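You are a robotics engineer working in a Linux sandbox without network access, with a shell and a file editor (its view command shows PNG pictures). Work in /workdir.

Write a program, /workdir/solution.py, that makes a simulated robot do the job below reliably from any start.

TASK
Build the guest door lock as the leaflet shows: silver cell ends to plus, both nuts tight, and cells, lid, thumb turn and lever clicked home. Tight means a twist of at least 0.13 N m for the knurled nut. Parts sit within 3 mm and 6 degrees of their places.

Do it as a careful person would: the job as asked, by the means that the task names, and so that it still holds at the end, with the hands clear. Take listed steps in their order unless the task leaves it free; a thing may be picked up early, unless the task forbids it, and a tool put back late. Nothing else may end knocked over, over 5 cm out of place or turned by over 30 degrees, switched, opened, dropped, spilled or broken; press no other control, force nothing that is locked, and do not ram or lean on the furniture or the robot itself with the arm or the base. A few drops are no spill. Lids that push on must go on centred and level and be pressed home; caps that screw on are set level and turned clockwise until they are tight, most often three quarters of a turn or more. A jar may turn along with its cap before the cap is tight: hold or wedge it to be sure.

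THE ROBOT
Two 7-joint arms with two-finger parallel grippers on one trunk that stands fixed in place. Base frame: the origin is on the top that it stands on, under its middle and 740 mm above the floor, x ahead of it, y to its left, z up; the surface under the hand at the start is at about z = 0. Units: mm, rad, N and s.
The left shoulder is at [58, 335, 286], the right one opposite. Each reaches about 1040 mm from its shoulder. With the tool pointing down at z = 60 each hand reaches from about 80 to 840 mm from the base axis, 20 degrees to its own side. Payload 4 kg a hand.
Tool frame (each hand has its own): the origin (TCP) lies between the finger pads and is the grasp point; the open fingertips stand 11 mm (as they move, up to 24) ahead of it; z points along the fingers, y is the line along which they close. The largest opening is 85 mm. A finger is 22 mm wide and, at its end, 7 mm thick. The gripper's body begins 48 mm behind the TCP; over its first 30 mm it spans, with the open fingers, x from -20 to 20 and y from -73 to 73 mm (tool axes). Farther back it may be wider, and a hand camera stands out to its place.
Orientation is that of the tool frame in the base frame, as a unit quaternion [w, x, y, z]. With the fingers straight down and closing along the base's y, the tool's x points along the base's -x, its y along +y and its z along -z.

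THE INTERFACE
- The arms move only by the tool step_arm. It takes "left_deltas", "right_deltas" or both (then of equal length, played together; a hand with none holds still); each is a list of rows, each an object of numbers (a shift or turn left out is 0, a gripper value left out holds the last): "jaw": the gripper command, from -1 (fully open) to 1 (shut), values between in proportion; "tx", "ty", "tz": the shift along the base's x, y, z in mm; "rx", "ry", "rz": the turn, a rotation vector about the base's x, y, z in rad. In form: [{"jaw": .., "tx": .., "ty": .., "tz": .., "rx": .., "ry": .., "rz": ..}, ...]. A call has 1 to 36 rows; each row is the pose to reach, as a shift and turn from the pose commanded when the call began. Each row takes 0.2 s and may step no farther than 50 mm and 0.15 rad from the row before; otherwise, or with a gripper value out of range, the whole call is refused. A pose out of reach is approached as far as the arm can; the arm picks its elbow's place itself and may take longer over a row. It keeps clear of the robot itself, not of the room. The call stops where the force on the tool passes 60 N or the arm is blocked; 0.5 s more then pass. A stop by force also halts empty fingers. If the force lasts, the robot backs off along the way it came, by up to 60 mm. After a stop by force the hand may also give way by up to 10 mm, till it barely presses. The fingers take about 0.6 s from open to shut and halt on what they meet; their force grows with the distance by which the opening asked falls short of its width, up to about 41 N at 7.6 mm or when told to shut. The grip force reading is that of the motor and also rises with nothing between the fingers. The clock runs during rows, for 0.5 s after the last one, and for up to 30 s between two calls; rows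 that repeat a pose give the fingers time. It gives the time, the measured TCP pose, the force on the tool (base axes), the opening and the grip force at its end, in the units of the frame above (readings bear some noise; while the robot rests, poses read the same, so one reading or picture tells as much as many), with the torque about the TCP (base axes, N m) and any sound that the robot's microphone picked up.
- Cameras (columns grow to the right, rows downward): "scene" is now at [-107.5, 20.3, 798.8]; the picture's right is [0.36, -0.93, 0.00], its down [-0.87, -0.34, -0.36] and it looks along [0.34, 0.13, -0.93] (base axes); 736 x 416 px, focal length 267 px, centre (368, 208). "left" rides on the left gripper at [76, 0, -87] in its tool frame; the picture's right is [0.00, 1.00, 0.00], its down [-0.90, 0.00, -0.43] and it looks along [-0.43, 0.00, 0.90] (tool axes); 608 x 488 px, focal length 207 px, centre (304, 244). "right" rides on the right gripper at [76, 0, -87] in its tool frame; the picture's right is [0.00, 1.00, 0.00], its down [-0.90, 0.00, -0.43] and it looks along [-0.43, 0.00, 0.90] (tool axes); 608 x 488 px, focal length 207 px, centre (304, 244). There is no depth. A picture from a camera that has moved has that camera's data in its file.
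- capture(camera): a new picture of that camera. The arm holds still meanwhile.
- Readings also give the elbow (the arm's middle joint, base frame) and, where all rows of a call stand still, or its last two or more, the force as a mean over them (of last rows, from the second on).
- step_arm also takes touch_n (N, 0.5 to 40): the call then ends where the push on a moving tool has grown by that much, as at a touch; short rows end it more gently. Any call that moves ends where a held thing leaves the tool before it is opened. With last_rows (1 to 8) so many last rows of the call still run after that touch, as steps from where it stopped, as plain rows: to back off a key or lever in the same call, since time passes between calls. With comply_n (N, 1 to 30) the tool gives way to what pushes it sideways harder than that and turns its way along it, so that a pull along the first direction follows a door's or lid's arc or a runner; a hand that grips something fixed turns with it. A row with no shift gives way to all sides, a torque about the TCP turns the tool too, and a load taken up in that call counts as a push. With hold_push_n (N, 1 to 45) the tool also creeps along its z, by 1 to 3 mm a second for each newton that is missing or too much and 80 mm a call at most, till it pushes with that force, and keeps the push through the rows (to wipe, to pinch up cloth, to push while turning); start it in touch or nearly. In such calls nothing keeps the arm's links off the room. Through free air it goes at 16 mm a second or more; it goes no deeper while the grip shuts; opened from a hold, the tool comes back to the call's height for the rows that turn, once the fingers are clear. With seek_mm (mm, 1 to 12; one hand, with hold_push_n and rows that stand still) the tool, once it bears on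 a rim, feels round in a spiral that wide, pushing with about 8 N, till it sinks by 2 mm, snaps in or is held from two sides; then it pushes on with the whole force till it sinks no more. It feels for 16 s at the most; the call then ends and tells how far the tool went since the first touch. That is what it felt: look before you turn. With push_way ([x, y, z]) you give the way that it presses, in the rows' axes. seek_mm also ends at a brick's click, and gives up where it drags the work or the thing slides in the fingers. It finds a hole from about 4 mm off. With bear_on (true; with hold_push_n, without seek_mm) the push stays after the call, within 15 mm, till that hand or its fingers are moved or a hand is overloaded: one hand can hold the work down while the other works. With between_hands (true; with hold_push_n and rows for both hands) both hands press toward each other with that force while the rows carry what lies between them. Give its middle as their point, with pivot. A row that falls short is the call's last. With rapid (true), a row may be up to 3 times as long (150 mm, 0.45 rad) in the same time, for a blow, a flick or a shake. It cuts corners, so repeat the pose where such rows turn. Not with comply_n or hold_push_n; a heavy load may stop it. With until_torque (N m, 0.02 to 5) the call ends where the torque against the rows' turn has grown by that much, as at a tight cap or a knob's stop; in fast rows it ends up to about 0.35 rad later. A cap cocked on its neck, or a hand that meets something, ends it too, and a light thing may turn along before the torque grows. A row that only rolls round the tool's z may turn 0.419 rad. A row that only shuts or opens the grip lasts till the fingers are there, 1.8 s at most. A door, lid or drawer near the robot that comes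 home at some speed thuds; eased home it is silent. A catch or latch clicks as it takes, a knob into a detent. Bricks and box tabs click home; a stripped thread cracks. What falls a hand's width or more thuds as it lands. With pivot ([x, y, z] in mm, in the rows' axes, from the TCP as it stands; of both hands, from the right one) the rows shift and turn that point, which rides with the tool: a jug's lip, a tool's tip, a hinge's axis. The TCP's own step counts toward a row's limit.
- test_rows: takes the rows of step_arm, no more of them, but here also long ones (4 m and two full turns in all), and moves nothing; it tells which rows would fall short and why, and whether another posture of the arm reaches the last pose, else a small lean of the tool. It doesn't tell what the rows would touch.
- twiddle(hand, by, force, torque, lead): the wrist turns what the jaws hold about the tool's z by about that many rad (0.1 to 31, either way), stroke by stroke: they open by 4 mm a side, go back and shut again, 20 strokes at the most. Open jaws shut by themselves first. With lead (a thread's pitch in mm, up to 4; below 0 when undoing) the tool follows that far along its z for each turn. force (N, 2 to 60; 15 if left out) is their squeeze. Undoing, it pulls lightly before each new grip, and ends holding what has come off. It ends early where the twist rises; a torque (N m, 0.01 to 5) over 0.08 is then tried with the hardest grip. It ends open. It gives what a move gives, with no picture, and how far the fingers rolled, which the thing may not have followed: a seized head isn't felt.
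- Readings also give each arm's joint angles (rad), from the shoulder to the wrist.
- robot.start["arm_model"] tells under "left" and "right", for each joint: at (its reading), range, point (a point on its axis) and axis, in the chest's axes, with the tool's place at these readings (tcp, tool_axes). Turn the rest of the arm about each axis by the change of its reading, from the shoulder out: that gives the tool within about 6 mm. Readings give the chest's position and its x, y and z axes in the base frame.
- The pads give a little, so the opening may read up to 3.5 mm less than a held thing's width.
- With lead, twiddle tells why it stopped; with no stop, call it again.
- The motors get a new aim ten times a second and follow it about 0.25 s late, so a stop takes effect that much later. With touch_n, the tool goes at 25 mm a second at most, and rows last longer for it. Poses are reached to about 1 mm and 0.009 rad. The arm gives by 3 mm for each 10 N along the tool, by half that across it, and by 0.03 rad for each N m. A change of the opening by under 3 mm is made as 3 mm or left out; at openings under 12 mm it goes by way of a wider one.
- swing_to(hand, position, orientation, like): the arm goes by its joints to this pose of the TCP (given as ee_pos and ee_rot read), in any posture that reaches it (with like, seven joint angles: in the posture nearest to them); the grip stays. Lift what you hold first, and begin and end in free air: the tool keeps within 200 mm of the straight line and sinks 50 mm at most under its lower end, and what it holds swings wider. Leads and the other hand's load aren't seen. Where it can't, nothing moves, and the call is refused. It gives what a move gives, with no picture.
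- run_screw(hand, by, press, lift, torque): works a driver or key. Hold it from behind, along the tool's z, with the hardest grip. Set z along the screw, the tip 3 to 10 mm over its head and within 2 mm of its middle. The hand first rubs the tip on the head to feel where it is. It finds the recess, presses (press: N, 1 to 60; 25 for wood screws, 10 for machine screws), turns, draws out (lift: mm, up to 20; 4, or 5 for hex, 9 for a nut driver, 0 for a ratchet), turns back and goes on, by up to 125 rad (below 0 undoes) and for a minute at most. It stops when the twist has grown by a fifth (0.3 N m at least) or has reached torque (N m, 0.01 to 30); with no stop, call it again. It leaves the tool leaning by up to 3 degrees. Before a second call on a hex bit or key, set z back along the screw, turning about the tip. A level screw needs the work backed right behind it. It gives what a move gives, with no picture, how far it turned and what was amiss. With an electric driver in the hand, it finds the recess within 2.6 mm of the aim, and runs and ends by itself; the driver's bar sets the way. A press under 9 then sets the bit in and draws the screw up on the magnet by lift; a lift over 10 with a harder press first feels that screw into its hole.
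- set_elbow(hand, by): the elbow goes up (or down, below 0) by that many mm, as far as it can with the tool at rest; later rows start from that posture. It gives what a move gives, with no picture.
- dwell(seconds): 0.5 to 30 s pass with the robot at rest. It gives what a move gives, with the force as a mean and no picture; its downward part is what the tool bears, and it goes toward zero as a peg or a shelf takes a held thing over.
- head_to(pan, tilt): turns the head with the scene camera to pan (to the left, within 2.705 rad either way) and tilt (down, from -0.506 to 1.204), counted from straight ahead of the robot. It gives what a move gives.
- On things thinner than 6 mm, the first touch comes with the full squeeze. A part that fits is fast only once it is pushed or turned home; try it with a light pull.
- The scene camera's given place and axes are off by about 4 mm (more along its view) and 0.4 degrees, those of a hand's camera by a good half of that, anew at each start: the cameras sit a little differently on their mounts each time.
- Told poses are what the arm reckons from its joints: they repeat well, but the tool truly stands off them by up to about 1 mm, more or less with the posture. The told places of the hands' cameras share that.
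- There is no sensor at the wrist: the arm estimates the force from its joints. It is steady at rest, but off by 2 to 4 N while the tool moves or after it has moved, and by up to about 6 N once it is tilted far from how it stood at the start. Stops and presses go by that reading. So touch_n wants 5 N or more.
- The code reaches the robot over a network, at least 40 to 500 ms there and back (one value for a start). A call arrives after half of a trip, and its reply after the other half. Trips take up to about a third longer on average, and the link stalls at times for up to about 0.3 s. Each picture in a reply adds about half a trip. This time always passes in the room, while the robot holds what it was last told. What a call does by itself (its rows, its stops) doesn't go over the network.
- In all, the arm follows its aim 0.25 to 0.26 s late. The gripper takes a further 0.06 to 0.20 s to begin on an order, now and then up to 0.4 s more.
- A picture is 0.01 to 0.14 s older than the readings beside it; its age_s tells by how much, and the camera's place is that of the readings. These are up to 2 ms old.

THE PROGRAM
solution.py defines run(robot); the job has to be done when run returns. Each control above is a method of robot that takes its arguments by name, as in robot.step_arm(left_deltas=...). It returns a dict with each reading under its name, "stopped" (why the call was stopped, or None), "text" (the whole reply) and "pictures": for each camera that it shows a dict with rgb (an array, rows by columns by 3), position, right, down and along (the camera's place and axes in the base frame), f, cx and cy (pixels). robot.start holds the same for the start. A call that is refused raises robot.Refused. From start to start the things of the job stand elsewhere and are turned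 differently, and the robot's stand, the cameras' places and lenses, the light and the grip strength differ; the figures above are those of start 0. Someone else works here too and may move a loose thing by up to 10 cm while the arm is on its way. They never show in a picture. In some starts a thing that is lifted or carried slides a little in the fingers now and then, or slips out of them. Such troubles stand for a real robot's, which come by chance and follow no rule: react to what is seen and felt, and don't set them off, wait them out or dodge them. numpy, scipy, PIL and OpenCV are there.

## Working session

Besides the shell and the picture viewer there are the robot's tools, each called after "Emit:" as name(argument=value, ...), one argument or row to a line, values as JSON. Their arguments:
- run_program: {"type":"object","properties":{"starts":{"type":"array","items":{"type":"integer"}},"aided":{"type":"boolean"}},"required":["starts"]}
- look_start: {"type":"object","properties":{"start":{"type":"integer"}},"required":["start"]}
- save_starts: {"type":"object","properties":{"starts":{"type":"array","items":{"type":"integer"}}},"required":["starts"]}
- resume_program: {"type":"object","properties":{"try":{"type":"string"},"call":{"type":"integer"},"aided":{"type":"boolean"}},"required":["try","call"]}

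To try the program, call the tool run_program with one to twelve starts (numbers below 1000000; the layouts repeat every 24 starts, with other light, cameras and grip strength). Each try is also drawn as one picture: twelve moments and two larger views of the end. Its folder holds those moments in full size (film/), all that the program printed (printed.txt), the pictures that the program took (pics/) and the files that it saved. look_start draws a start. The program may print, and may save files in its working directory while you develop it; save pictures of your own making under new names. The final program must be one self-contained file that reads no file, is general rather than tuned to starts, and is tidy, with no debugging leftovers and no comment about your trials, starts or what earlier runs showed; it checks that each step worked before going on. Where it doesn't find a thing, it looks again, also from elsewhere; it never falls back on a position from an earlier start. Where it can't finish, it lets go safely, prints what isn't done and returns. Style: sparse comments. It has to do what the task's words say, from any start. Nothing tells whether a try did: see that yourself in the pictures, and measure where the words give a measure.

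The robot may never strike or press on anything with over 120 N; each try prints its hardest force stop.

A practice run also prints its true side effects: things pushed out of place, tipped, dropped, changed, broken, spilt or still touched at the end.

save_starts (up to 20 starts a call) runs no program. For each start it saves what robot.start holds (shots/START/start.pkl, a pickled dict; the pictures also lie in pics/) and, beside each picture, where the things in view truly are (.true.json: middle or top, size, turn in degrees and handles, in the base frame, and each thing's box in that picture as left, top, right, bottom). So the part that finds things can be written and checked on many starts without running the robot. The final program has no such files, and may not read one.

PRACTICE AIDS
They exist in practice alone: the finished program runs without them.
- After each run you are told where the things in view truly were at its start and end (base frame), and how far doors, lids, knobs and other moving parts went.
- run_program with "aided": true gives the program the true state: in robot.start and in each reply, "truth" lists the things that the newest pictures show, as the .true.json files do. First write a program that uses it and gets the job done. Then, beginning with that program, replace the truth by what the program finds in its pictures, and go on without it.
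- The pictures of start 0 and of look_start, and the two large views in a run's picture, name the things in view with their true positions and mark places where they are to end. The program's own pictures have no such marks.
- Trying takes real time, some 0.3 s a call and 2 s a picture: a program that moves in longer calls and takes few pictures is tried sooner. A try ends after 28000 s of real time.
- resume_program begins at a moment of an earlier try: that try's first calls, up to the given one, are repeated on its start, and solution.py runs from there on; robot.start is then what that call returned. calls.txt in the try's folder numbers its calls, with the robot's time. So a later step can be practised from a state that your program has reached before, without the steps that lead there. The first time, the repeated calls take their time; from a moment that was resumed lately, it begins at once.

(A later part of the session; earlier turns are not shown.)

```bash
cd /workdir; cat src/d_view.py src/e_find.py
```

```text
# ---------------------------------------------------------------- pictures

MOUNT = shift(75.8, 0, -86.8) @ turn(y=-np.arcsin(0.43)) @ turn(z=pi / 2)


class View:
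    def __init__(self, picture, arm=None):
        self.arm = arm
        self.f, self.centre = picture['f'], np.array([picture['cx'], picture['cy']]) - 0.5
        self.rgb = cv2.GaussianBlur(picture['rgb'][..., :3].astype(np.float32), (0, 0), 0.6)
        self.size = np.array(self.rgb.shape[1::-1])
        self.told = np.eye(4)
        self.told[:3] = np.array([picture[k] for k in ('right', 'down', 'along', 'position')]).T
        self.hand = Thing('hand', arm.tool, gripper(round(arm.opening, 1))) if arm else None

    @property
    def pose(self):
        return self.hand.pose @ self.arm.camera.pose if self.arm else self.told

    def project(self, points):
        local = apply(inv(self.pose), points)
        depth = np.maximum(local[..., 2:], 1e-3)
        return self.centre + self.f * local[..., :2] / depth, depth[..., 0]

    def rays(self, pixels):
        rays = np.c_[(pixels - self.centre) / self.f, np.ones(len(pixels))] @ self.pose[:3, :3].T
        return rays / norm(rays, axis=1)[:, None]

    def inside(self, pixels, border=3):
        return ((pixels > border) & (pixels < self.size - 1 - border)).all(-1)

    def cast(self, pixels, things):
        """What the things should show at these pixels: range, stuff and a number for the face."""
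        eye, rays = self.pose[:3, 3], self.rays(pixels)
        best = np.where(rays[:, 2] < 0, eye[2] / np.maximum(-rays[:, 2], 1e-6), 1e6)
        stuff, label = np.zeros(len(rays), int), np.full(len(rays), -1)
        for n, thing in enumerate(things):
            met, far, shown, face = thing.cast(eye, rays, best)
            best[met], stuff[met], label[met] = far, shown, n * 1000 + shown * 4 + face
        return best, stuff, label

    def across(self, points, ways):
        """Pixels of edge points, the edges' normals in the picture, and pixels per mm along the edge."""
        pixels = self.project(points)[0]
        along = (self.project(points + 0.1 * ways)[0] - pixels) * 10
        length = norm(along, axis=1) + 1e-9
        return pixels, np.c_[-along[:, 1], along[:, 0]] / length[:, None], length


def sample(image, pixels):
    pixels = pixels.astype(np.float32)
    return cv2.remap(image, pixels[..., 0], pixels[..., 1], cv2.INTER_LINEAR, borderMode=cv2.BORDER_REPLICATE)


class Outline:
    """The edges of a thing that a view should show."""

    def __init__(self, thing, view, others):
        self.thing, self.view = thing, view
        eye = view.pose[:3, 3]
        points, ways, solid, edge = thing.shape.edges(apply(inv(thing.pose), eye))
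        world = apply(thing.pose, points)
        pixels, normal, length = view.across(world, ways @ thing.pose[:3, :3].T)
        keep = np.flatnonzero(view.inside(pixels) & (length > 0.15))
        pixels, normal = pixels[keep], normal[keep]
        things = [thing] + [t for t in others + ([view.hand] if view.arm else []) if t is not thing]
        probes = pixels + np.array([0, -0.3, 0.3, -2, 2])[:, None, None] * normal
        far, stuff, label = (a.reshape(5, -1) for a in view.cast(probes.reshape(-1, 2), things))
        reach = norm(world[keep] - eye, axis=1)
        seen = (far[0] > reach - 0.5) & ((label[1] != label[2]) | (np.abs(far[1] - far[2]) > 3))
        seen &= ((label[3:] // 1000 <= 0) | (far[3:] > reach - 3)).all(0)
        lone = (label[1] == label[3]) & (label[2] == label[4])
        weight = np.array([s.trust for s in thing.shape.solids], float)[solid[keep]]
        weight *= np.where(lone, 1, 0.15) * np.where(stuff[1] == stuff[2], 0.4, 1)
        weight *= np.where(world[keep, 2] < 0.7, 0.3, 1) * np.minimum(1, length[keep] * thing.shape.spacing / 1.5)
        keep = keep[seen]
        self.points, self.ways, self.solid, self.edge = points[keep], ways[keep], solid[keep], edge[keep]
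        self.weight, self.sides = weight[seen], stuff[1:3, seen]

    def profile(self, reach):
        """The points, the edge strength every half pixel to either side of them, and their pixels per mm."""
        view, pose = self.view, self.thing.pose
        world = apply(pose, self.points)
        pixels, normal, _ = view.across(world, self.ways @ pose[:3, :3].T)
        steps = np.arange(-reach - 1, reach + 1.01, 0.5)
        colours = sample(view.rgb, pixels[:, None] + steps[:, None] * normal[:, None])
        slope = colours[:, 2:] - colours[:, :-2]
        for lag in SIGNS:
            slope = slope + 0.5 * np.roll(slope, lag, 0) * (np.roll(self.edge, lag) == self.edge)[:, None, None]
        camera = view.pose
        depth = (world - camera[:3, 3]) @ camera[:3, 2]
        gain = np.c_[normal * view.f, -((pixels - view.centre) * normal).sum(1)] / depth[:, None]
        return world, norm(slope, axis=2) / 2.25, gain @ camera[:3, :3].T

    def measure(self, reach):
        """The points, how far off the best edge within reach is and how clear, and their pixels per mm."""
        world, strength, gain = self.profile(reach)
        left, mid, right = strength[:, :-2], strength[:, 1:-1], strength[:, 2:]
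        steps = np.arange(-reach, reach + 0.01, 0.5)
        merit = (mid >= left) * (mid > right) * mid / (mid + 25) / (1 + (steps / reach) ** 2 * 2)
        rows, best = np.arange(len(mid)), merit.argmax(1)
        left, mid, right = left[rows, best], mid[rows, best], right[rows, best]
        offset = steps[best] + 0.25 * np.clip((right - left) / (2 * mid - left - right + 1e-6), -1, 1)
        return world, offset, (merit[rows, best] > 0) * mid ** 2 / (mid ** 2 + 100), gain


def jacobian(frame, points, gain):
    """Pixel offsets per twist of the points in that frame."""
    axes = frame[:3, :3]
    return np.c_[gain @ axes, np.cross(points - frame[:3, 3], gain) @ axes]


def robust(offset, reach):
    return 1 / (1 + (offset / (0.5 * reach - 0.25)) ** 2) ** 2


# A freedom in a fit: the mover's pose may twist in the frame, by about sigma along and about each axis.
Play = namedtuple('Play', 'mover frame sigma')


def play(mover, frame, along, about):
    return Play(mover, frame, np.r_[np.broadcast_to(along, 3), np.broadcast_to(about, 3)] + 1e-6)


def fit(things, views, others, plays, reaches=(4, 3, 2, 1.5, 1.5)):
    """Moves things, hands and cameras until the things' edges lie on those in the pictures."""
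    firsts = [p.mover.pose for p in plays]
    sigma = np.concatenate([p.sigma for p in plays])
    state = np.zeros(len(sigma))
    for count, reach in enumerate(reaches):
        if count % 2 == 0:
            outlines = [Outline(t, v, things + others) for v in views for t in things
                        if t.kind != 'hand' or t is v.hand]
        matrix, vector = np.diag(sigma ** -2), -state / sigma ** 2
        for outline in outlines:
            if len(outline.points) < 3:
                continue
            view = outline.view
            world, offset, clear, gain = outline.measure(reach)
            slopes = np.zeros((len(world), len(sigma)))
            for k, (mover, frame, _) in enumerate(plays):
                sign = (mover is outline.thing) - (mover is view.hand)
                if view.arm and mover is view.arm.camera:
                    sign, frame = -1, view.hand.pose @ frame
                if sign:
                    slopes[:, 6 * k:6 * k + 6] = sign * jacobian(frame, world, gain)
            weight = outline.weight * clear * robust(offset, reach) / 0.5 ** 2
            matrix += slopes.T @ (slopes * weight[:, None])
            vector += slopes.T @ (weight * offset)
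        state += np.linalg.solve(matrix, vector)
        for (mover, frame, _), first, step in zip(plays, firsts, state.reshape(-1, 6)):
            mover.pose = frame @ twist(step) @ inv(frame) @ first
    return state.reshape(-1, 6)


def sweep(thing, views, others, frame, spans, count=13):
    """Tries the thing on a grid of twists in the frame and leaves it where its edges fit best."""
    axes = [np.linspace(-s, s, count) if s else [0.0] for s in spans]
    grid = np.array(list(itertools.product(*axes)))
    score = np.zeros(len(grid))
    for view in views:
        outline = Outline(thing, view, others)
        if len(outline.points) < 3:
            continue
        world, strength, gain = outline.profile(24)
        merit = uniform_filter1d(strength ** 2 / (strength ** 2 + 150), 3, axis=1)
        rows = np.arange(0, len(world), len(world) // 400 + 1)
        at = np.rint(2 * grid @ jacobian(frame, world, gain)[rows].T).astype(int) + merit.shape[1] // 2
        score += merit[rows, np.clip(at, 0, merit.shape[1] - 1)] @ outline.weight[rows]
    score *= 1 - 0.03 * ((grid / np.maximum(spans, 1e-9)) ** 2).sum(1)
    thing.pose = frame @ twist(grid[score.argmax()]) @ inv(frame) @ thing.pose


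def edge_support(thing, views, others):
    """The share of the thing's edges that the views show where they should be."""
    found = expected = 0.0
    for view in views:
        outline = Outline(thing, view, others)
        if len(outline.points) >= 3:
            _, offset, clear, _ = outline.measure(2)
            found += outline.weight @ (clear * robust(offset, 3))
            expected += outline.weight.sum()
    return found / (expected + 3)

# ---------------------------------------------------------------- colours


def tint(rgb, table):
    red, green, blue = np.moveaxis(np.log((rgb / table + 0.12) / 1.12), -1, 0)
    return np.stack([(red + green + blue) / 3, red - blue, green - (red + blue) / 2], -1)


def table_colour(colours):
    """The commonest pale colour."""
    colours = colours[::len(colours) // 1500 + 1] + 1
    tints = tint(colours, np.median(colours, 0)) / [0.15, 0.03, 0.02]
    near = cdist(tints, tints) < 1
    return np.median(colours[near[(near.sum(1) * colours[:, 2] ** 2).argmax()]], 0)


def likeness(tints):
    """How much each pixel looks like each stuff, from 0 to 1. Soft shadows count as table."""
    odds = [(1 + ((tints - c[:3]) / c[3:]) ** 2 @ np.float32([0.2] * 3)) ** -4 / c[3:].prod()
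            for c in np.float32([*COLOURS.values(), NEUTRAL, SHADE])]
    bright = tints[..., 0]
    rough = cv2.morphologyEx(cv2.GaussianBlur(bright, (0, 0), 1), cv2.MORPH_GRADIENT, np.ones((5, 5)))
    shade = odds.pop()
    odds[0] = (odds[0] + shade) * (0.003 + 1 / (1 + (rough / 0.09) ** 6))
    *shares, neutral = odds / (sum(odds) + 0.1)
    shares += [neutral * np.clip(0.5 + 4 * np.minimum(bright - lo, hi - bright), 0, 1) for lo, hi in GREYS.values()]
    return 2 - 2 / (1 + np.dstack(shares))


class Canvas:
    """What each second pixel of a view looks like, and what the known things would show there."""

    def __init__(self, view, things):
        self.view, self.eye, self.size = view, view.pose[:3, 3], view.size // 2
        pixels = np.indices(self.size[::-1]).reshape(2, -1).T[:, ::-1] * 2 + 0.5
        self.rays = view.rays(pixels).astype(np.float32)
        self.far, self.stuff, _ = view.cast(pixels, things + [view.hand] * bool(view.arm))
        colours = self.halved(view.rgb)
        bare = (self.stuff == 0) & (self.far < 3 * self.eye[2])
        self.looks = self.halved(likeness(tint(view.rgb, table_colour(colours[bare] if bare.sum() > 100 else colours))))
        self.paint()

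    def halved(self, image):
        return cv2.resize(image, tuple(self.size), interpolation=cv2.INTER_AREA).reshape(len(self.rays), -1)

    def paint(self, *things):
        for thing in things:
            met, far, stuff, _ = thing.cast(self.eye, self.rays, self.far)
            self.far[met], self.stuff[met] = far, stuff
        edges = cv2.morphologyEx(np.uint8(self.stuff).reshape(self.size[::-1]), cv2.MORPH_GRADIENT, np.ones((5, 5)))
        self.explained = self.looks[np.arange(len(self.stuff)), self.stuff]
        self.explained = np.maximum(self.explained, (edges.ravel() > 0) * self.looks[:, STUFFS.index('steel')])

    def gains(self, thing):
        """The pixels that would show the thing, and how much better that would explain each."""
        met, _, stuff, _ = thing.cast(self.eye, self.rays, self.far)
        return met, self.looks[met, stuff] - self.explained[met]

    def around(self, at):
        mask = np.zeros(self.size[::-1], np.uint8)
        mask.flat[at] = 1
        return np.flatnonzero(cv2.dilate(mask, np.ones((9, 9))) > cv2.dilate(mask, np.ones((5, 5))))

    def locate(self, points):
        """The points in view, their pixels, and weights by how near they are."""
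        pixels, depth = self.view.project(points)
        seen = np.flatnonzero(self.view.inside(pixels) & (depth > 10))
        at = (pixels[seen] / 2).astype(int) @ [1, self.size[0]]
        reach = norm(points[seen] - self.eye, axis=1)
        free = reach < self.far[at] + 4
        return seen[free], at[free], (300 / reach[free]) ** 2


def colour_match(thing, canvases):
    gains = np.concatenate([canvas.gains(thing)[1] for canvas in canvases])
    return gains.sum() / (len(gains) + 10)


def strangeness(thing, canvases):
    """The share of the thing's surroundings that nothing known explains."""
    rings = np.concatenate([c.explained[c.around(c.gains(thing)[0])] for c in canvases])
    return (1 - rings).sum() / (len(rings) + 1)


def lettering(lid, views):
    """Above 0 if the words on the lid read along its x, below 0 if the other way."""
    words = cv2.putText(np.zeros((90, 330), np.float32), '4 x AA', (10, 75), cv2.FONT_HERSHEY_SIMPLEX, 2.5, 1, 11)
    words = cv2.copyMakeBorder(words[np.ix_(words.any(1), np.arange(*np.flatnonzero(words.any(0))[[0, -1]]))], 8, 8, 8, 8, 0)
    words = cv2.GaussianBlur(cv2.resize(words, LETTERS, interpolation=cv2.INTER_AREA), (0, 0), 1)
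    x, y = np.meshgrid(np.arange(-22, 22, 0.5), np.arange(10, -10, -0.5))
    face, total = apply(lid.pose, np.dstack([x, y, np.full(x.shape, 26)])), 0.0
    for view in views:
        patch = sample(view.rgb, view.project(face)[0]).mean(2)
        forward, back = (cv2.matchTemplate(patch, w.copy(), cv2.TM_CCOEFF_NORMED).max() for w in (words, words[::-1, ::-1]))
        total += max(forward, 0) ** 4 - max(back, 0) ** 4
    return total


def stencils(thing, cell):
    """Seen from above: where the thing shows each of its main stuffs, and a ring around it."""
    half = int(thing.shape.radius / cell) + 5
    x, y = (np.indices((2 * half + 1,) * 2) - half) * cell
    rays = np.c_[x.ravel() / 1e5, y.ravel() / 1e5, -np.ones(x.size)]
    met, _, stuff, _ = thing.cast(1e5 * UP, rays / norm(rays, axis=1)[:, None], np.full(x.size, np.inf))
    shown = np.full(x.shape, -1)
    shown.flat[met] = stuff
    counts = np.bincount(stuff)
    masks = {s: np.float32(shown == s) / len(met) for s in np.argsort(-counts)[:2] if counts[s] > len(met) / 10}
    ring = np.float32(maximum_filter(shown >= 0, 9) & ~maximum_filter(shown >= 0, 5))
    return masks, 0.7 * ring / ring.sum()


def likely_poses(kind, up, canvases, ground, count):
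    """Scores and poses, lying on a grid of ground points, at which a thing best explains the colours."""
    thing, cell = Thing(kind, lying(kind, up)), ground[1, 0, 0] - ground[0, 0, 0]
    masks, ring = stencils(thing, cell)
    points = ground.reshape(-1, 3) + UP * thing.middle[2]
    gains, weights = np.zeros((len(masks) + 1, len(points))), np.full(len(points), 0.1)
    for canvas in canvases:
        seen, at, weight = canvas.locate(points)
        gains[:, seen] += weight * (np.c_[canvas.looks[at[:, None], list(masks)], np.ones(len(at))].T - canvas.explained[at])
        weights[seen] += weight
    layers = list(zip(np.float32(gains / weights).reshape(-1, *ground.shape[:2]), [*masks.values(), -ring]))
    yaws = np.arange(0, 2 * pi / (FOLDS.get(kind, 1) if up[2] else 1) - 0.01, min(0.26, 12 / thing.shape.radius))
    scores = []
    for yaw in yaws:
        spin = cv2.getRotationMatrix2D((len(ring) // 2,) * 2, np.degrees(yaw), 1)
        scores.append(sum(cv2.filter2D(image, -1, cv2.warpAffine(mask, spin, ring.shape), borderType=cv2.BORDER_CONSTANT)
                          for image, mask in layers))
    best, found = np.max(scores, 0), []
    for _ in range(count):
        at = np.unravel_index(best.argmax(), best.shape)
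        found.append((best[at], flat(*ground[at], yaws[np.argmax([s[at] for s in scores])]) @ thing.pose))
        best[norm(ground[..., :2] - ground[at][:2], axis=2) < max(15, thing.shape.radius * 0.6)] = -1
    return found
```

```bash
cd /workdir; cat src/g_arm.py src/h_plan.py
```

```text
# ---------------------------------------------------------------- arms

UPPER_ARM, FOREARM, WRIST_TO_TCP = 421.0, 314.5, 309.5
TRAVEL_Z = 210.0
SWIVELS = sorted(np.linspace(-1.2, 1.2, 13), key=abs)
MAST = np.linspace((0, 0, 0), (-110, 0, 830), 22)


class Trouble(Exception):
    """A step did not work out."""


class Lost(Trouble):
    """A part has to be looked for, near where it last was."""

    def __init__(self, part, why):
        super().__init__(why)
        self.part = part


def unstopped(stopped):
    if stopped:
        raise Trouble(stopped)


def between(a, b, part):
    step = np.r_[b[:3, 3] - a[:3, 3], rotvec(b @ inv(a))] * part
    pose = turn(*step[3:]) @ a
    pose[:3, 3] = a[:3, 3] + step[:3]
    return pose


def line(start, goals, step, angle=0.13):
    poses = []
    for goal in goals:
        length = max(norm(goal[:3, 3] - start[:3, 3]) / step, angle_between(goal, start) / angle)
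        count = max(1, int(np.ceil(length)))
        poses += [between(start, goal, (k + 1) / count) for k in range(count)]
        start = goal
    return poses


def aloft(tool):
    return raised(tool, max(0.0, TRAVEL_Z - tool[2, 3]))


def lean(tool):
    return np.arccos(np.clip(-tool[2, 2], -1, 1))


def along_links(points):
    return np.vstack([np.linspace(a, b, 10) for a, b in zip(points, points[1:])])


class Arm:
    def __init__(self, bench, side):
        self.bench, self.side = bench, side
        self.sign = 1 if side == 'left' else -1
        model = bench.robot.start['arm_model'][side]
        self.shoulder = np.array(bench.reading['chest position']) + [*model['point'][0][:2], model['point'][1][2]]
        self.limits = np.array(model['range'])
        self.signs = np.array([-self.sign, 1, self.sign, 1, self.sign, 1, self.sign])
        self.flange = np.eye(4)
        self.flange[:3, :3] = self.chain(self.joints)[1][:3, :3].T @ self.tool[:3, :3]
        self.camera = SimpleNamespace(pose=MOUNT)
        self.parked = False
        self.load = self.hold = self.width = None
        self.heard = ''

    def read(self, name):
        return np.array(self.bench.reading[f'{self.side}_{name}'], float)

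    @property
    def tool(self):
        pose = shift(*self.read('ee_pos'))
        pose[:3, :3] = Rotation.from_quat(np.roll(self.read('ee_rot'), -1)).as_matrix()
        return pose

    @property
    def joints(self):
        return self.read('joint angles')

    @property
    def opening(self):
        return float(self.read('opening'))

    def chain(self, joints):
        """Shoulder, elbow, wrist and TCP at these joint angles, and the tool's pose."""
        q = joints * self.signs
        pose, points = shift(*self.shoulder), [self.shoulder]
        for k, length in enumerate((UPPER_ARM, FOREARM, WRIST_TO_TCP)):
            pose = pose @ turn(z=q[2 * k]) @ turn(y=q[2 * k + 1]) @ shift(z=length)
            points.append(pose[:3, 3])
        return np.array(points), pose @ turn(z=q[6]) @ self.flange

    def span(self, tool):
        return norm(tool[:3, 3] - WRIST_TO_TCP * tool[:3, 2] - self.shoulder)

    def solve(self, tool, swivel):
        """Joint angles for a pose, with the elbow swung by that angle from its highest place."""
        wrist = tool[:3, 3] - WRIST_TO_TCP * tool[:3, 2] - self.shoulder
        span, way = np.clip(norm(wrist), 200, 734), unit(wrist)
        along = (UPPER_ARM ** 2 - FOREARM ** 2 + span ** 2) / (2 * span)
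        side = unit(np.cross(UP, way))
        out = np.cos(swivel) * np.cross(way, side) + np.sin(swivel) * side
        elbow = along * way + np.sqrt(UPPER_ARM ** 2 - along ** 2) * out
        frame, q = np.eye(4), []
        for k, link in enumerate((elbow, wrist - elbow, tool[:3, 2])):
            x, y, z = unit(link) @ frame[:3, :3]
            roll, bend = np.arctan2(y, x), np.arccos(np.clip(z, -1, 1))
            if k == 0 and abs(bend) < 0.02:
                roll = np.arctan2(way[1], way[0])
            if k != 1 and np.cos(roll - (np.arctan2(way[1], way[0]) if k == 0 else 0)) < -0.3:
                roll, bend = wrap(roll + pi), -bend
            frame = frame @ turn(z=roll) @ turn(y=bend)
            q += [roll, bend]
        return np.r_[q, yaw_of(inv(frame) @ tool @ inv(self.flange))] * self.signs

    def allows(self, joints):
        """Within the joints' ranges, clear of the mast, and the elbow no farther out than shoulder or wrist."""
        slack = np.minimum(joints - self.limits[:, 0], self.limits[:, 1] - joints)
        if (slack < [0.2, 0.1, 0.2, 0.02, 0.2, 0.08, 0.25]).any():
            return False
        points = self.chain(joints)[0]
        shoulder, elbow, wrist, _ = self.sign * points[:, 1]
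        return elbow < max(shoulder, wrist) + 2 and cdist(along_links(points)[:-3], MAST).min() > 100

    def posture(self, *tools):
        """Joint angles for the first pose, with a swivel that suits all of them, and how awkward that is."""
        spans = [self.span(tool) for tool in tools]
        slack = min(min(spans) - 250, 724 - max(spans))
        if slack > 0:
            for swivel in SWIVELS:
                if all(self.allows(self.solve(tool, swivel)) for tool in tools):
                    joints = self.solve(tools[0], swivel)
                    return joints, max(0, 1 - slack / 40) + swivel ** 2 + max(0, abs(joints[6]) - 2.2)
        return None, np.inf

    def call(self, name, **args):
        reply = self.bench.reading = getattr(self.bench.robot, name)(**args)
        self.heard += reply['text']
        self.parked = False
        if self.load:
            self.load.pose = self.tool @ self.hold
            if 'left the tool' in (reply['stopped'] or '') or self.opening < self.width - 5:
                part, self.load = self.load, None
                raise Lost(part, f'the {part.kind} slipped out')
        return reply['stopped']

    def rows(self, poses, opening=None, **options):
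        """Runs through the poses, one to a row. Returns why it stopped, if it did."""
        start, stopped = self.tool, None
        while poses and not stopped:
            batch, poses, rows = poses[:36], poses[36:], []
            for pose in batch:
                step = np.r_[pose[:3, 3] - start[:3, 3], rotvec(pose @ inv(start))]
                rows.append(dict(zip(('tx', 'ty', 'tz', 'rx', 'ry', 'rz'), map(float, step))))
                if opening is not None:
                    rows[-1]['jaw'] = float(np.clip(1 - opening / 42.5, -1, 1))
            stopped = self.call('step_arm', **{self.side + '_deltas': rows}, **options)
            start = batch[-1]
        return stopped

    def move(self, *goals, step=40.0, rest=0, opening=None, **options):
        return self.rows(line(self.tool, goals, step) + [goals[-1]] * rest, opening, **options)

    def set_jaws(self, opening):
        return self.rows([self.tool] * 3, opening)

    def push(self, force, seconds, way=-UP, **options):
        return self.rows([self.tool] * int(seconds / 0.2), hold_push_n=force, push_way=list(way), **options)

    def swing(self, tool, joints):
        quaternion = np.roll(Rotation.from_matrix(tool[:3, :3]).as_quat(), 1)
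        unstopped(self.call('swing_to', hand=self.side, position=tool[:3, 3].tolist(),
                            orientation=quaternion.tolist(), like=joints.tolist()))

    def roll(self, angle):
        """Turns the last joint alone; in rows, the elbow would swing out."""
        self.swing(self.tool @ turn(z=angle * self.signs[6]), self.joints + angle * np.eye(7)[6])

    def rise(self):
        if self.tool[2, 3] < TRAVEL_Z - 5:
            unstopped(self.move(aloft(self.tool)))

    def park(self):
        """Goes up high over its own base, where the other arm passes under it."""
        if not self.parked:
            self.rise()
            joints = np.array([-0.2 * self.sign, 0.08, 0, 0.85, 0, 1.55, 0]) * self.signs
            joints[6] = np.clip(self.joints[6], -1.6, 1.6)
            self.swing(self.chain(joints)[1], joints)
            self.parked = True

    def look(self):
        return View(self.bench.robot.capture(camera=self.side)['pictures'][self.side], self)

# ---------------------------------------------------------------- grips

# A way to hold a part: the tool's pose in the part's frame.
Grip = namedtuple('Grip', 'tool width cost')
# A grip at one place, for one arm. The part's pose there is the like-looking one that the grip is meant for.
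Way = namedtuple('Way', 'cost arm grip part tool opening joints')


def pinch(x, y, z, width, depth, cost=0.0, frame=np.eye(4)):
    """Grips that close along the frame's y on a point, with the fingertips about depth past it."""
    return [Grip(shift(x, y, z) @ frame @ turn(y=pitch) @ DOWN @ turn(z=flip)
                 @ shift(slide, 0, depth - less - tip_reach(width)), width, cost + 0.6 * less + 0.04 * slide ** 2)
            for pitch in radians(range(-180, 180, 15)) for flip in (0, pi)
            for less in np.linspace(0, min(depth - 1.5, 5), 3) for slide in (0, -4, 4, -7, 7)]


ACROSS = turn(z=pi / 2)
GRIPS = {
    'cassette': pinch(0, 0, 9, 40, 3.8),
    'board': pinch(0, 0, 8.5, 17.8, 4, frame=ACROSS) + pinch(0, 0, 9.5, 19.6, 3, 0.7),
    'spindle': pinch(0, 0, 60, 8, 10),
    'tailpiece': pinch(0, 0, 47, 6, 9),
    'holder': [g for x in (0, -18, 18, -35, 35) for g in pinch(2.5 + x, 0, 8.5, 44, 3.5, abs(x) / 15)],
    'cell': [g for x in (0, -10, 10) for g in pinch(x, 0, 7, 14, 3, abs(x) / 10)]
    + pinch(0, 0, 7, 50, 4.5, 2, ACROSS) + [g for s in SIGNS for g in pinch(0, 0, 7, 51.5, 4.5, 5, turn(z=s * 1.3))],
    'cover': [g for x in (0, -25, 25, -50, 50, -68, 68, -82, 82) for g in pinch(x, 0, 15, 56, 9, (x / 25) ** 2)],
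    'nut': pinch(0, 0, 7, 17.6, 4.5),
    'lid': [g for x in (0, -20, 20, -40, 40) for g in pinch(x, 0, 15, 56, 9, abs(x) / 15)],
    'thumb turn': pinch(0, 0, 14, 12.2, 6),
    'lever': pinch(0, 0, 33, 25.6, 9, frame=ACROSS)
    + [g for y in (60, 75, 90) for g in pinch(0, y, 38.5, 12.5, 7, y / 60, turn(x=pi / 2))],
}


def tilt_cost(tool):
    return 7 * lean(tool) ** 2


class Station:
    """A pose at which a part is to be taken or left."""

    def __init__(self, bench, part, pose, spares, most_lean=0.9):
        self.bench, self.part, self.spares = bench, part, spares
        self.poses = pose @ np.array(alike(part.kind))
        self.most_lean = most_lean
        self.found, self.crowded = {}, {}

    def upright(self, grip):
        """The part's poses for which the tool points well down and closes about level."""
        tools = self.poses @ grip.tool
        good = (-tools[:, 2, 2] > np.cos(self.most_lean)) & (np.abs(tools[:, 2, 1]) < 0.25)
        return [(k, self.poses[k], tools[k]) for k in np.flatnonzero(good)]

    def least(self, grip):
        return min((tilt_cost(tool) for *_, tool in self.upright(grip)), default=np.inf)

    def ways(self, arm, grip):
        key = arm.side, id(grip)
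        if key not in self.found:
            self.found[key] = []
            for k, pose, tool in self.upright(grip):
                joints, cost = arm.posture(aloft(tool), tool)
                if joints is None or self.bench.shunned(arm, tool):
                    continue
                if (k, id(grip)) not in self.crowded:
                    self.crowded[k, id(grip)] = self.room(tool, grip.width)
                crowding, opening = self.crowded[k, id(grip)]
                if crowding < np.inf:
                    self.found[key].append(Way(cost + crowding + tilt_cost(tool), arm, grip, pose, tool, opening, joints))
        return self.found[key]

    def room(self, tool, width):
        """The opening for which the fingers have most room, after its cost."""
        crowding = lambda opening: self.bench.crowding(tool, opening, self.part)
        shut, openings = crowding(width), [min(85.0, width + spare) for spare in self.spares]
        if shut == np.inf:
            return shut, width
        return min((max(shut, crowding(opening)) + n, opening) for n, opening in enumerate(openings))


def best_ways(arms, grips, *stations, count=1, limit=np.inf):
    """The cheapest ways through all the stations with one grip, as (cost, ways)."""
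    found = []
    bounds = [(grip.cost + sum(s.least(grip) for s in stations), grip) for grip in grips]
    for bound, grip in sorted(bounds, key=lambda pair: pair[0]):
        if bound >= (found[count - 1][0] if len(found) >= count else limit):
            break
        for arm in arms:
            if all(station.ways(arm, grip) for station in stations):
                for ways in itertools.product(*[station.ways(arm, grip) for station in stations]):
                    rolls = np.abs(np.diff([arm.joints[6]] + [way.joints[6] for way in ways]))
                    cost = grip.cost + 0.7 * arm.parked + sum(way.cost for way in ways) + 0.15 * rolls.sum()
                    if cost < limit:
                        found.append((cost, ways))
        found = sorted(found, key=lambda pair: pair[0])[:count]
    return found


def plan_handover(arms, grips, source, target):
    """Ways to take a part with one arm and leave it with the other, and its pose in the air between."""
    best = np.inf, None
    for giver, taker in (arms, arms[::-1]):
        takes, leaves = best_ways([giver], grips, source, count=30), best_ways([taker], grips, target, count=10)
        pairs = [(a + b, first, second) for a, (first,) in takes for b, (second,) in leaves]
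        for cost, first, second in sorted(pairs, key=lambda pair: pair[0]):
            if cost >= best[0]:
                break
            hands = [Thing('hand', w.grip.tool, gripper(min(85.0, w.grip.width + 24))) for w in (first, second)]
            if hands[0].gap(hands[1].skin, 30) < 28:
                continue
            down = unit(first.grip.tool[:3, 2] + second.grip.tool[:3, 2])
            level = turn(*Rotation.align_vectors([-UP], [down])[0].as_rotvec())
            for yaw in np.linspace(-pi, pi, 24, False):
                air = flat(400, 0, 250, yaw) @ level @ shift(*-(first.grip.tool + second.grip.tool)[:3, 3] / 2)
                postures = [w.arm.posture(air @ w.grip.tool) for w in (first, second)]
                total = cost + sum(p[1] for p in postures)
                if total < np.inf:
                    links = [along_links(w.arm.chain(p[0])[0])[:-4] for w, p in zip((first, second), postures)]
                    total += 2 + 2 * giver.sign * (air @ first.grip.tool)[1, 2]
                    if total < best[0] and cdist(*links).min() > 150:
                        best = total, (first, air, second)
    return best


def plan_detour(bench, grips, source, target):
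    """Ways to lay a part down elsewhere, or another way up, so that it is easier to fit from there."""
    part, arms = source.part, bench.arms
    takes = {}
    for _, (way,) in best_ways(arms, grips, source, count=1000):
        takes.setdefault((way.arm, *way.grip.tool[:3, :3].round(1).flat), way.grip)
    options = []
    for (x, y), up in itertools.product(bench.free_spots(part), RESTS[part.kind]):
        period = 2 * pi / (FOLDS.get(part.kind, 1) if up[2] else 1)
        for yaw in np.arange(0, period - 0.01, pi / 4):
            pose = flat(x, y, 0, yaw) @ lying(part.kind, up)
            stop = Station(bench, part, pose, (6,))
            if bench.has_room(part, pose):
                options += [(cost + 6 * np.arccos(up[2]), ways, pose)
                            for cost, ways in best_ways(arms, takes.values(), source, stop)]
    best = np.inf, None
    for cost, ways, pose in sorted(options, key=lambda option: option[0])[:8]:
        onward = best_ways(arms, grips, Station(bench, part, pose, (14,)), target, limit=10)
        best = min(best, (cost + (onward[0][0] if onward else 10), ways), key=lambda pair: pair[0])
    return best
```

```bash
cd /workdir; cat src/k_bench.py src/m_search.py
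```

```text
# ---------------------------------------------------------------- the bench

CORNER, CELL, CELLS = np.array([-150.0, -1100.0]), 5.0, (210, 400)


def cells_of(points):
    return tuple(np.clip((points[:, :2] - CORNER) / CELL, 0, np.array(CELLS) - 1).astype(int).T)


def tips(tool, opening):
    return tool @ shift(z=tip_reach(opening))


class Bench:
    """What stands where, and the ways between it."""

    def __init__(self, robot):
        self.robot, self.reading = robot, robot.start
        self.arms = [Arm(self, side) for side in ('left', 'right')]
        self.body = Thing('body', np.eye(4), Shape(
            [post(*arm.shoulder[:2], 52, (0, 350), 'white') for arm in self.arms]
            + [post(0, 0, 56, (0, 120), 'grey'), box((-60, 60), 32, (0, 400), 'grey')]))
        self.door, self.fitted, self.loose = None, [], []
        self.missing = [Thing(kind, None) for kind in KIT]
        self.clutter = np.zeros(CELLS)
        self.bad_tools = []

    def things(self, *but):
        return [t for t in [self.door] + self.fitted + self.loose if t and t not in but]

    def other(self, arm):
        return self.arms[arm is self.arms[0]]

    def shunned(self, arm, tool):
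        return any(arm is a and norm(tool[:3, 3] - t[:3, 3]) < 12 and angle_between(tool, t) < 0.2
                   for a, t in self.bad_tools)

    def crowding(self, tool, opening, *but):
        """How near the hand comes to things at this pose, as a cost."""
        points = apply(tool, gripper(round(opening, 1)).skin)
        gaps = np.array([t.gap(points, 8) for t in self.things(*but) if norm(t.middle - tool[:3, 3]) < 400] + [8])
        body = self.body.gap(points, 30)
        if gaps.min() < 0.7 or points[:, 2].min() < 1 or body < 6:
            return np.inf
        buried = max(0.0, (self.clutter[cells_of(points)] - points[:, 2]).max())
        return 2 * ((1 - gaps / 8) ** 2).sum() + 2 * (1 - body / 30) + buried / 10

    def relief(self, *but):
        """A map of the heights of everything on the bench."""
        heights = self.clutter.copy()
        for thing in self.things(*but):
            points = thing.skin
            np.maximum.at(heights, cells_of(points), points[:, 2])
        return maximum_filter(heights, 3)

    def free_spots(self, part):
        """Clear places on the bench, near the part and in easy reach."""
        points = np.c_[np.indices(CELLS).reshape(2, -1).T * CELL + CORNER + CELL / 2, np.zeros(np.prod(CELLS))]
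        free = (self.relief(part) == 0) & (self.body.shape.distance(points) > 40).reshape(CELLS)
        room = distance_transform_edt(free).ravel() * CELL
        stretch = np.maximum(np.abs(cdist(points[:, :2], [arm.shoulder[:2] for arm in self.arms]) - 440) - 150, 0)
        merit = np.minimum(room, part.shape.radius + 60) - 0.1 * norm(points - part.middle, axis=1)
        merit -= 0.4 * np.maximum(150 - points[:, 0], 0) + 1000 * (room < part.shape.radius / 2 + 12)
        spots = []
        for far in [stretch.min(1)] * 3 + [stretch.max(1)] * 3:
            spots.append(points[(merit - far).argmax(), :2])
            merit[norm(points[:, :2] - spots[-1], axis=1) < 100] = -np.inf
        return spots

    def has_room(self, part, pose):
        points = apply(pose, part.shape.skin)
        return not self.clutter[cells_of(points)].any() and all(t.gap(points) > 12 for t in self.things(part))

    def go_over(self, arm, tool):
        """Brings the empty hand to the travel height over a pose."""
        self.other(arm).park()
        joints = arm.posture(aloft(tool), tool)[0]
        if joints is None:
            raise Trouble('out of reach')
        arm.rise()
        if np.abs(joints - arm.joints).max() < 0.25:
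            unstopped(arm.move(aloft(tool)))
        else:
            arm.swing(aloft(tool), joints)

    def carry(self, arm, goal):
        """Takes the load to a pose, low over what lies on the way. It is turned half way there."""
        self.other(arm).park()
        first, last = arm.joints, arm.posture(goal)[0]
        if last is None:
            raise Trouble('out of reach')
        route = lambda a, b, count: [arm.chain(q)[1] for q in np.linspace(a, b, count)]
        path = route(first, last, 20)
        spin = sum(rotvec(inv(a) @ b)[2] for a, b in zip(path, path[1:])) * arm.signs[6]
        before, after = (first + last) / 2, (first + last) / 2
        if abs(spin) > 0.35:
            before[6], after[6] = np.clip(before[6] + np.array([-spin, spin]) / 2, -2.9, 2.9)
        count = len(line(path[0], path[1:], 2.0, np.inf)) // 20 + 2
        path = route(first, before, count) + route(before, after, 15) + route(after, last, count)
        heights = maximum_filter(self.relief(arm.load), 7)
        points = np.vstack([gripper(round(arm.opening)).skin[::3], apply(arm.hold, arm.load.shape.skin)])
        needs = []
        for pose in path:
            world = apply(pose, points)
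            needs.append(min(TRAVEL_Z, pose[2, 3] + 12 + (heights[cells_of(world)] - world[:, 2]).max()))
        needs = np.r_[max(needs[0], arm.tool[2, 3] + 20), needs[1:count], max(needs[count:-count]), needs[-count:]]
        needs[-1] = max(needs[-1], goal[2, 3])
        rows = np.arange(len(needs))
        levels = (maximum_filter(needs, 3) - 14 * np.abs(rows - rows[:, None])).max(1)
        there, on_from = ([raised(pose, z - pose[2, 3]) for pose, z in zip(path[part], levels[part])]
                          for part in (slice(count), slice(-count, None)))
        up = raised(arm.tool, levels[0] - arm.tool[2, 3])
        poses = line(arm.tool, [up], 12) + line(up, there[1:], 45)
        if after[6] != before[6]:
            unstopped(arm.rows(poses))
            arm.roll(after[6] - before[6])
            poses = []
        poses += line(poses[-1] if poses else arm.tool, on_from[1:], 45) + line(on_from[-1], [goal], 15)
        unstopped(arm.rows(poses + [goal] * 2))

    def look_from(self, arm, tool):
        self.go_over(arm, tool)
        unstopped(arm.move(tool, rest=2, opening=85))
        return arm.look()

    def viewpoint(self, arms, x, y, z, yaws):
        """The easiest arm and tool pose for a picture of that spot."""
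        best = np.inf, None, None
        for (rank, yaw), arm in itertools.product(enumerate(yaws), arms):
            tool = flat(x, y, z, yaw) @ DOWN @ shift(x=-40)
            cost = arm.posture(aloft(tool), tool)[1] + 0.5 * rank + norm(tool[:2, 3] - arm.shoulder[:2]) / 500
            if cost < best[0]:
                cost += 3 * self.crowding(tool, 85.0)
                best = min(best, (cost, arm, tool), key=lambda entry: entry[0])
        return best[1:]

    def view_door(self, arm):
        """Poses for pictures of the door at four turns of the hand."""
        door, tools = self.door, []
        for quarter, wanted in enumerate((40, -110, -70, 80)):
            yaw = yaw_of(door.pose) + quarter * pi / 2
            for x in sorted(np.arange(-180, 181, 20), key=lambda x: abs(x - wanted)):
                tool = self.viewpoint([arm], *apply(door.pose, (x, 0, 0))[:2], 150, (yaw, yaw + 0.5, yaw - 0.5))[1]
                if tool is not None:
                    tools.append(tool)
                    break
        return tools

    def calibrate(self, views):
        """Finds the door, and where the cameras truly sit on the hands."""
        door, hands = self.door, [v.hand for v in views]
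        plays = lambda: ([play(door, door.pose, (10, 10, 0.3), (0, 0, 0.05))]
                         + [play(arm.camera, MOUNT, (2, 2, 3), 0.004) for arm in self.arms])
        sweep(door, views, [], door.pose, (18, 18, 0, 0, 0, 0.04), 19)
        for _ in range(3):
            fit([door] + hands, views, [], plays(), (8, 6, 5, 4))
        fit([door] + hands, views, [], plays() + [play(hand, hand.pose, 0.4, 0.001) for hand in hands])
        print('door', door.pose[:3, 3], np.degrees(yaw_of(door.pose)), edge_support(door, views, []), *[untwist(inv(MOUNT) @ arm.camera.pose) * [1, 1, 1, 1e3, 1e3, 1e3] for arm in self.arms])  # dbg

    def survey(self):
        for arm in self.arms:
            arm.park()
        self.find_door()
        door_x, door_y = self.door.pose[:2, 3]
        spots = [self.viewpoint(self.arms, x, door_y + y, 230, yaw + np.array([0, 0.6, -0.6, 1.2, -1.2, 1.6, -1.6]))
                 for x, yaw in ((door_x + 190, pi), (150, 0)) for y in (-460, -230, 230, 460)]
        views = []
        for arm in self.arms[::-1]:
            tools = self.view_door(arm) + [tool for owner, tool in spots if owner is arm]
            views += [self.look_from(arm, tool) for tool in sorted(tools, key=lambda t: arm.posture(aloft(t), t)[0][6])]
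        self.calibrate(views)
        self.detect(views)

# ---------------------------------------------------------------- keeping track of things


def turned(thing, angle):
    """The thing, turned about its own z."""
    centre = thing.shape.middle + [2.5 * (thing.kind == 'holder'), 0, 0]
    return Thing(thing.kind, thing.pose @ shift(*centre) @ turn(z=angle) @ shift(*-centre))


def orient(thing, canvases):
    """Turns a thing whose ends differ the way that the pictures show. Tells whether it was otherwise."""
    if thing.kind == 'lid':
        best = turned(thing, pi) if lettering(thing, [canvas.view for canvas in canvases]) < 0 else thing
    else:
        count = {'board': 4, 'holder': 2, 'cell': 2, 'cover': 2, 'lever rest': 2}.get(thing.kind, 1)
        best = max([thing] + [turned(thing, 2 * pi * k / count) for k in range(1, count)],
                   key=lambda t: sum(canvas.gains(t)[1].sum() for canvas in canvases))
    thing.pose = best.pose
    return best is not thing


def best_of(thing, canvases):
    """The pictures that show most of a thing."""
    counts = np.array([len(canvas.gains(thing)[0]) for canvas in canvases])
    return [canvases[k] for k in np.argsort(-counts)[:4] if counts[k] >= counts.max() / 6]


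class Lookout(Bench):
    def canvases(self, views, *but):
        return [Canvas(view, self.things(*but) + [self.body]) for view in views]

    def block_of(self, thing):
        """The block, if the thing stands in it."""
        if thing.kind in PIN_XS and abs(thing.pose[2, 2]) > 0.9:
            return next((t for t in self.loose if t.kind == 'block' and t.gap(thing.skin) < 0), None)

    def examine(self, thing, canvases, give=0.0):
        """Fits a lying thing to the pictures that show most of it. Tells how well it matches, up to 2."""
        canvases = best_of(thing, canvases)
        views, others = [canvas.view for canvas in canvases], self.things(thing) + [self.body]
        frame, tilt = shift(*thing.middle), give / thing.shape.radius
        if not self.block_of(thing):
            sweep(thing, views, others, frame, (8, 8, 0, 0, 0, min(0.2, 8 / thing.shape.radius)))
            for _ in range(2):
                fit([thing], views, others, [play(thing, frame, (5, 5, 0.2 + give), (tilt, tilt, 0.2))], (4, 3, 2, 1.5))
                if not orient(thing, canvases) and not give:
                    break
        thing.dbg = colour_match(thing, canvases), edge_support(thing, views, others), strangeness(thing, canvases)  # dbg
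        return colour_match(thing, canvases) + edge_support(thing, views, others) - strangeness(thing, canvases)

    def guesses(self, kind, ups, canvases, plan):
        """Poses worth a closer fit, each with how far its height is in doubt."""
        heights = minimum_filter(self.relief(), 3)
        ground = np.dstack([plan, minimum_filter(heights, 3)[cells_of(plan.reshape(-1, 2))].reshape(plan.shape[:2])])
        count, found = 2 + 2 * sum(t.kind == kind for t in self.missing), []
        seeds = sorted([s for up in ups for s in likely_poses(kind, up, canvases, ground, count)], key=lambda s: -s[0])
        for score, pose in seeds[:count + len(ups)]:
            if score > max(0.0, 0.4 * seeds[0][0]):
                points = apply(pose, SHAPES[kind].skin)
                levels = np.unique(np.percentile(heights[cells_of(points)], (5, 50, 95), method='nearest').round())
                found += [(raised(pose, level - points[:, 2].min()), 0) for level in levels]
                if len(levels) > 1:
                    found.append((raised(pose, min(levels[0] + 4, levels[1]) - points[:, 2].min()), 4))
        return found

    def sightings(self, thing, canvases, plan, fresh):
        """Where a missing thing seems to be, as (match, thing). While fresh, things lie as they were laid out."""
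        kind, found = thing.kind, []
        if kind in PIN_XS:
            pins = [Thing(kind, t.pose @ shift(s * PIN_XS[kind], 0, 6)) for t in self.loose if t.kind == 'block' for s in SIGNS]
            found = [(3 * edge_support(t, [c.view for c in best_of(t, canvases)], self.things()), t) for t in pins]
            for q, t in found: t.dbg = 0, q / 3, 0  # dbg
            if fresh:
                return found
        for pose, give in self.guesses(kind, RESTS[kind][:1 + (kind == 'lever') if fresh else None], canvases, plan):
            guess = Thing(kind, pose)
            found.append((self.examine(guess, canvases, give) - 0.015 * give, guess))
        return found

    def search(self, canvases, centre, reach, least, fresh=False):
        """Finds what is missing within reach of a point. What explains most is taken first."""
        axes = [np.arange(c - r, c + r, 3.0) for c, r in zip(centre[:2], np.broadcast_to(reach, 2))]
        plan, taken = np.stack(np.meshgrid(*axes, indexing='ij'), -1), True
        while taken:
            pool, taken, waiting = [], [], set()
            for thing in {t.kind: t for t in self.missing}.values():
                found = sorted(self.sightings(thing, canvases, plan, fresh), key=lambda pair: -pair[0])
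                self.log.append((thing.kind, fresh, [(q, t, 0) for q, t in found]))  # dbg
                pool += [t for k, (match, t) in enumerate(found) if match > least
                         and all(norm(t.middle - u.middle) > t.shape.radius * 0.6 for _, u in found[:k])]
            for guess in sorted(pool, key=lambda t: -sum(c.gains(t)[1].sum() for c in canvases)):
                thing = next((t for t in self.missing if t.kind == guess.kind), None)
                if thing is None or guess.kind in waiting:
                    continue
                if any(t.gap(guess.skin) < 3 for t in taken):
                    waiting.add(guess.kind)
                    continue
                thing.pose = guess.pose
                thing.dbg = guess.dbg  # dbg
                self.missing.remove(thing)
                self.loose.append(thing)
                taken.append(thing)
            for canvas in canvases:
                canvas.paint(*taken)
```

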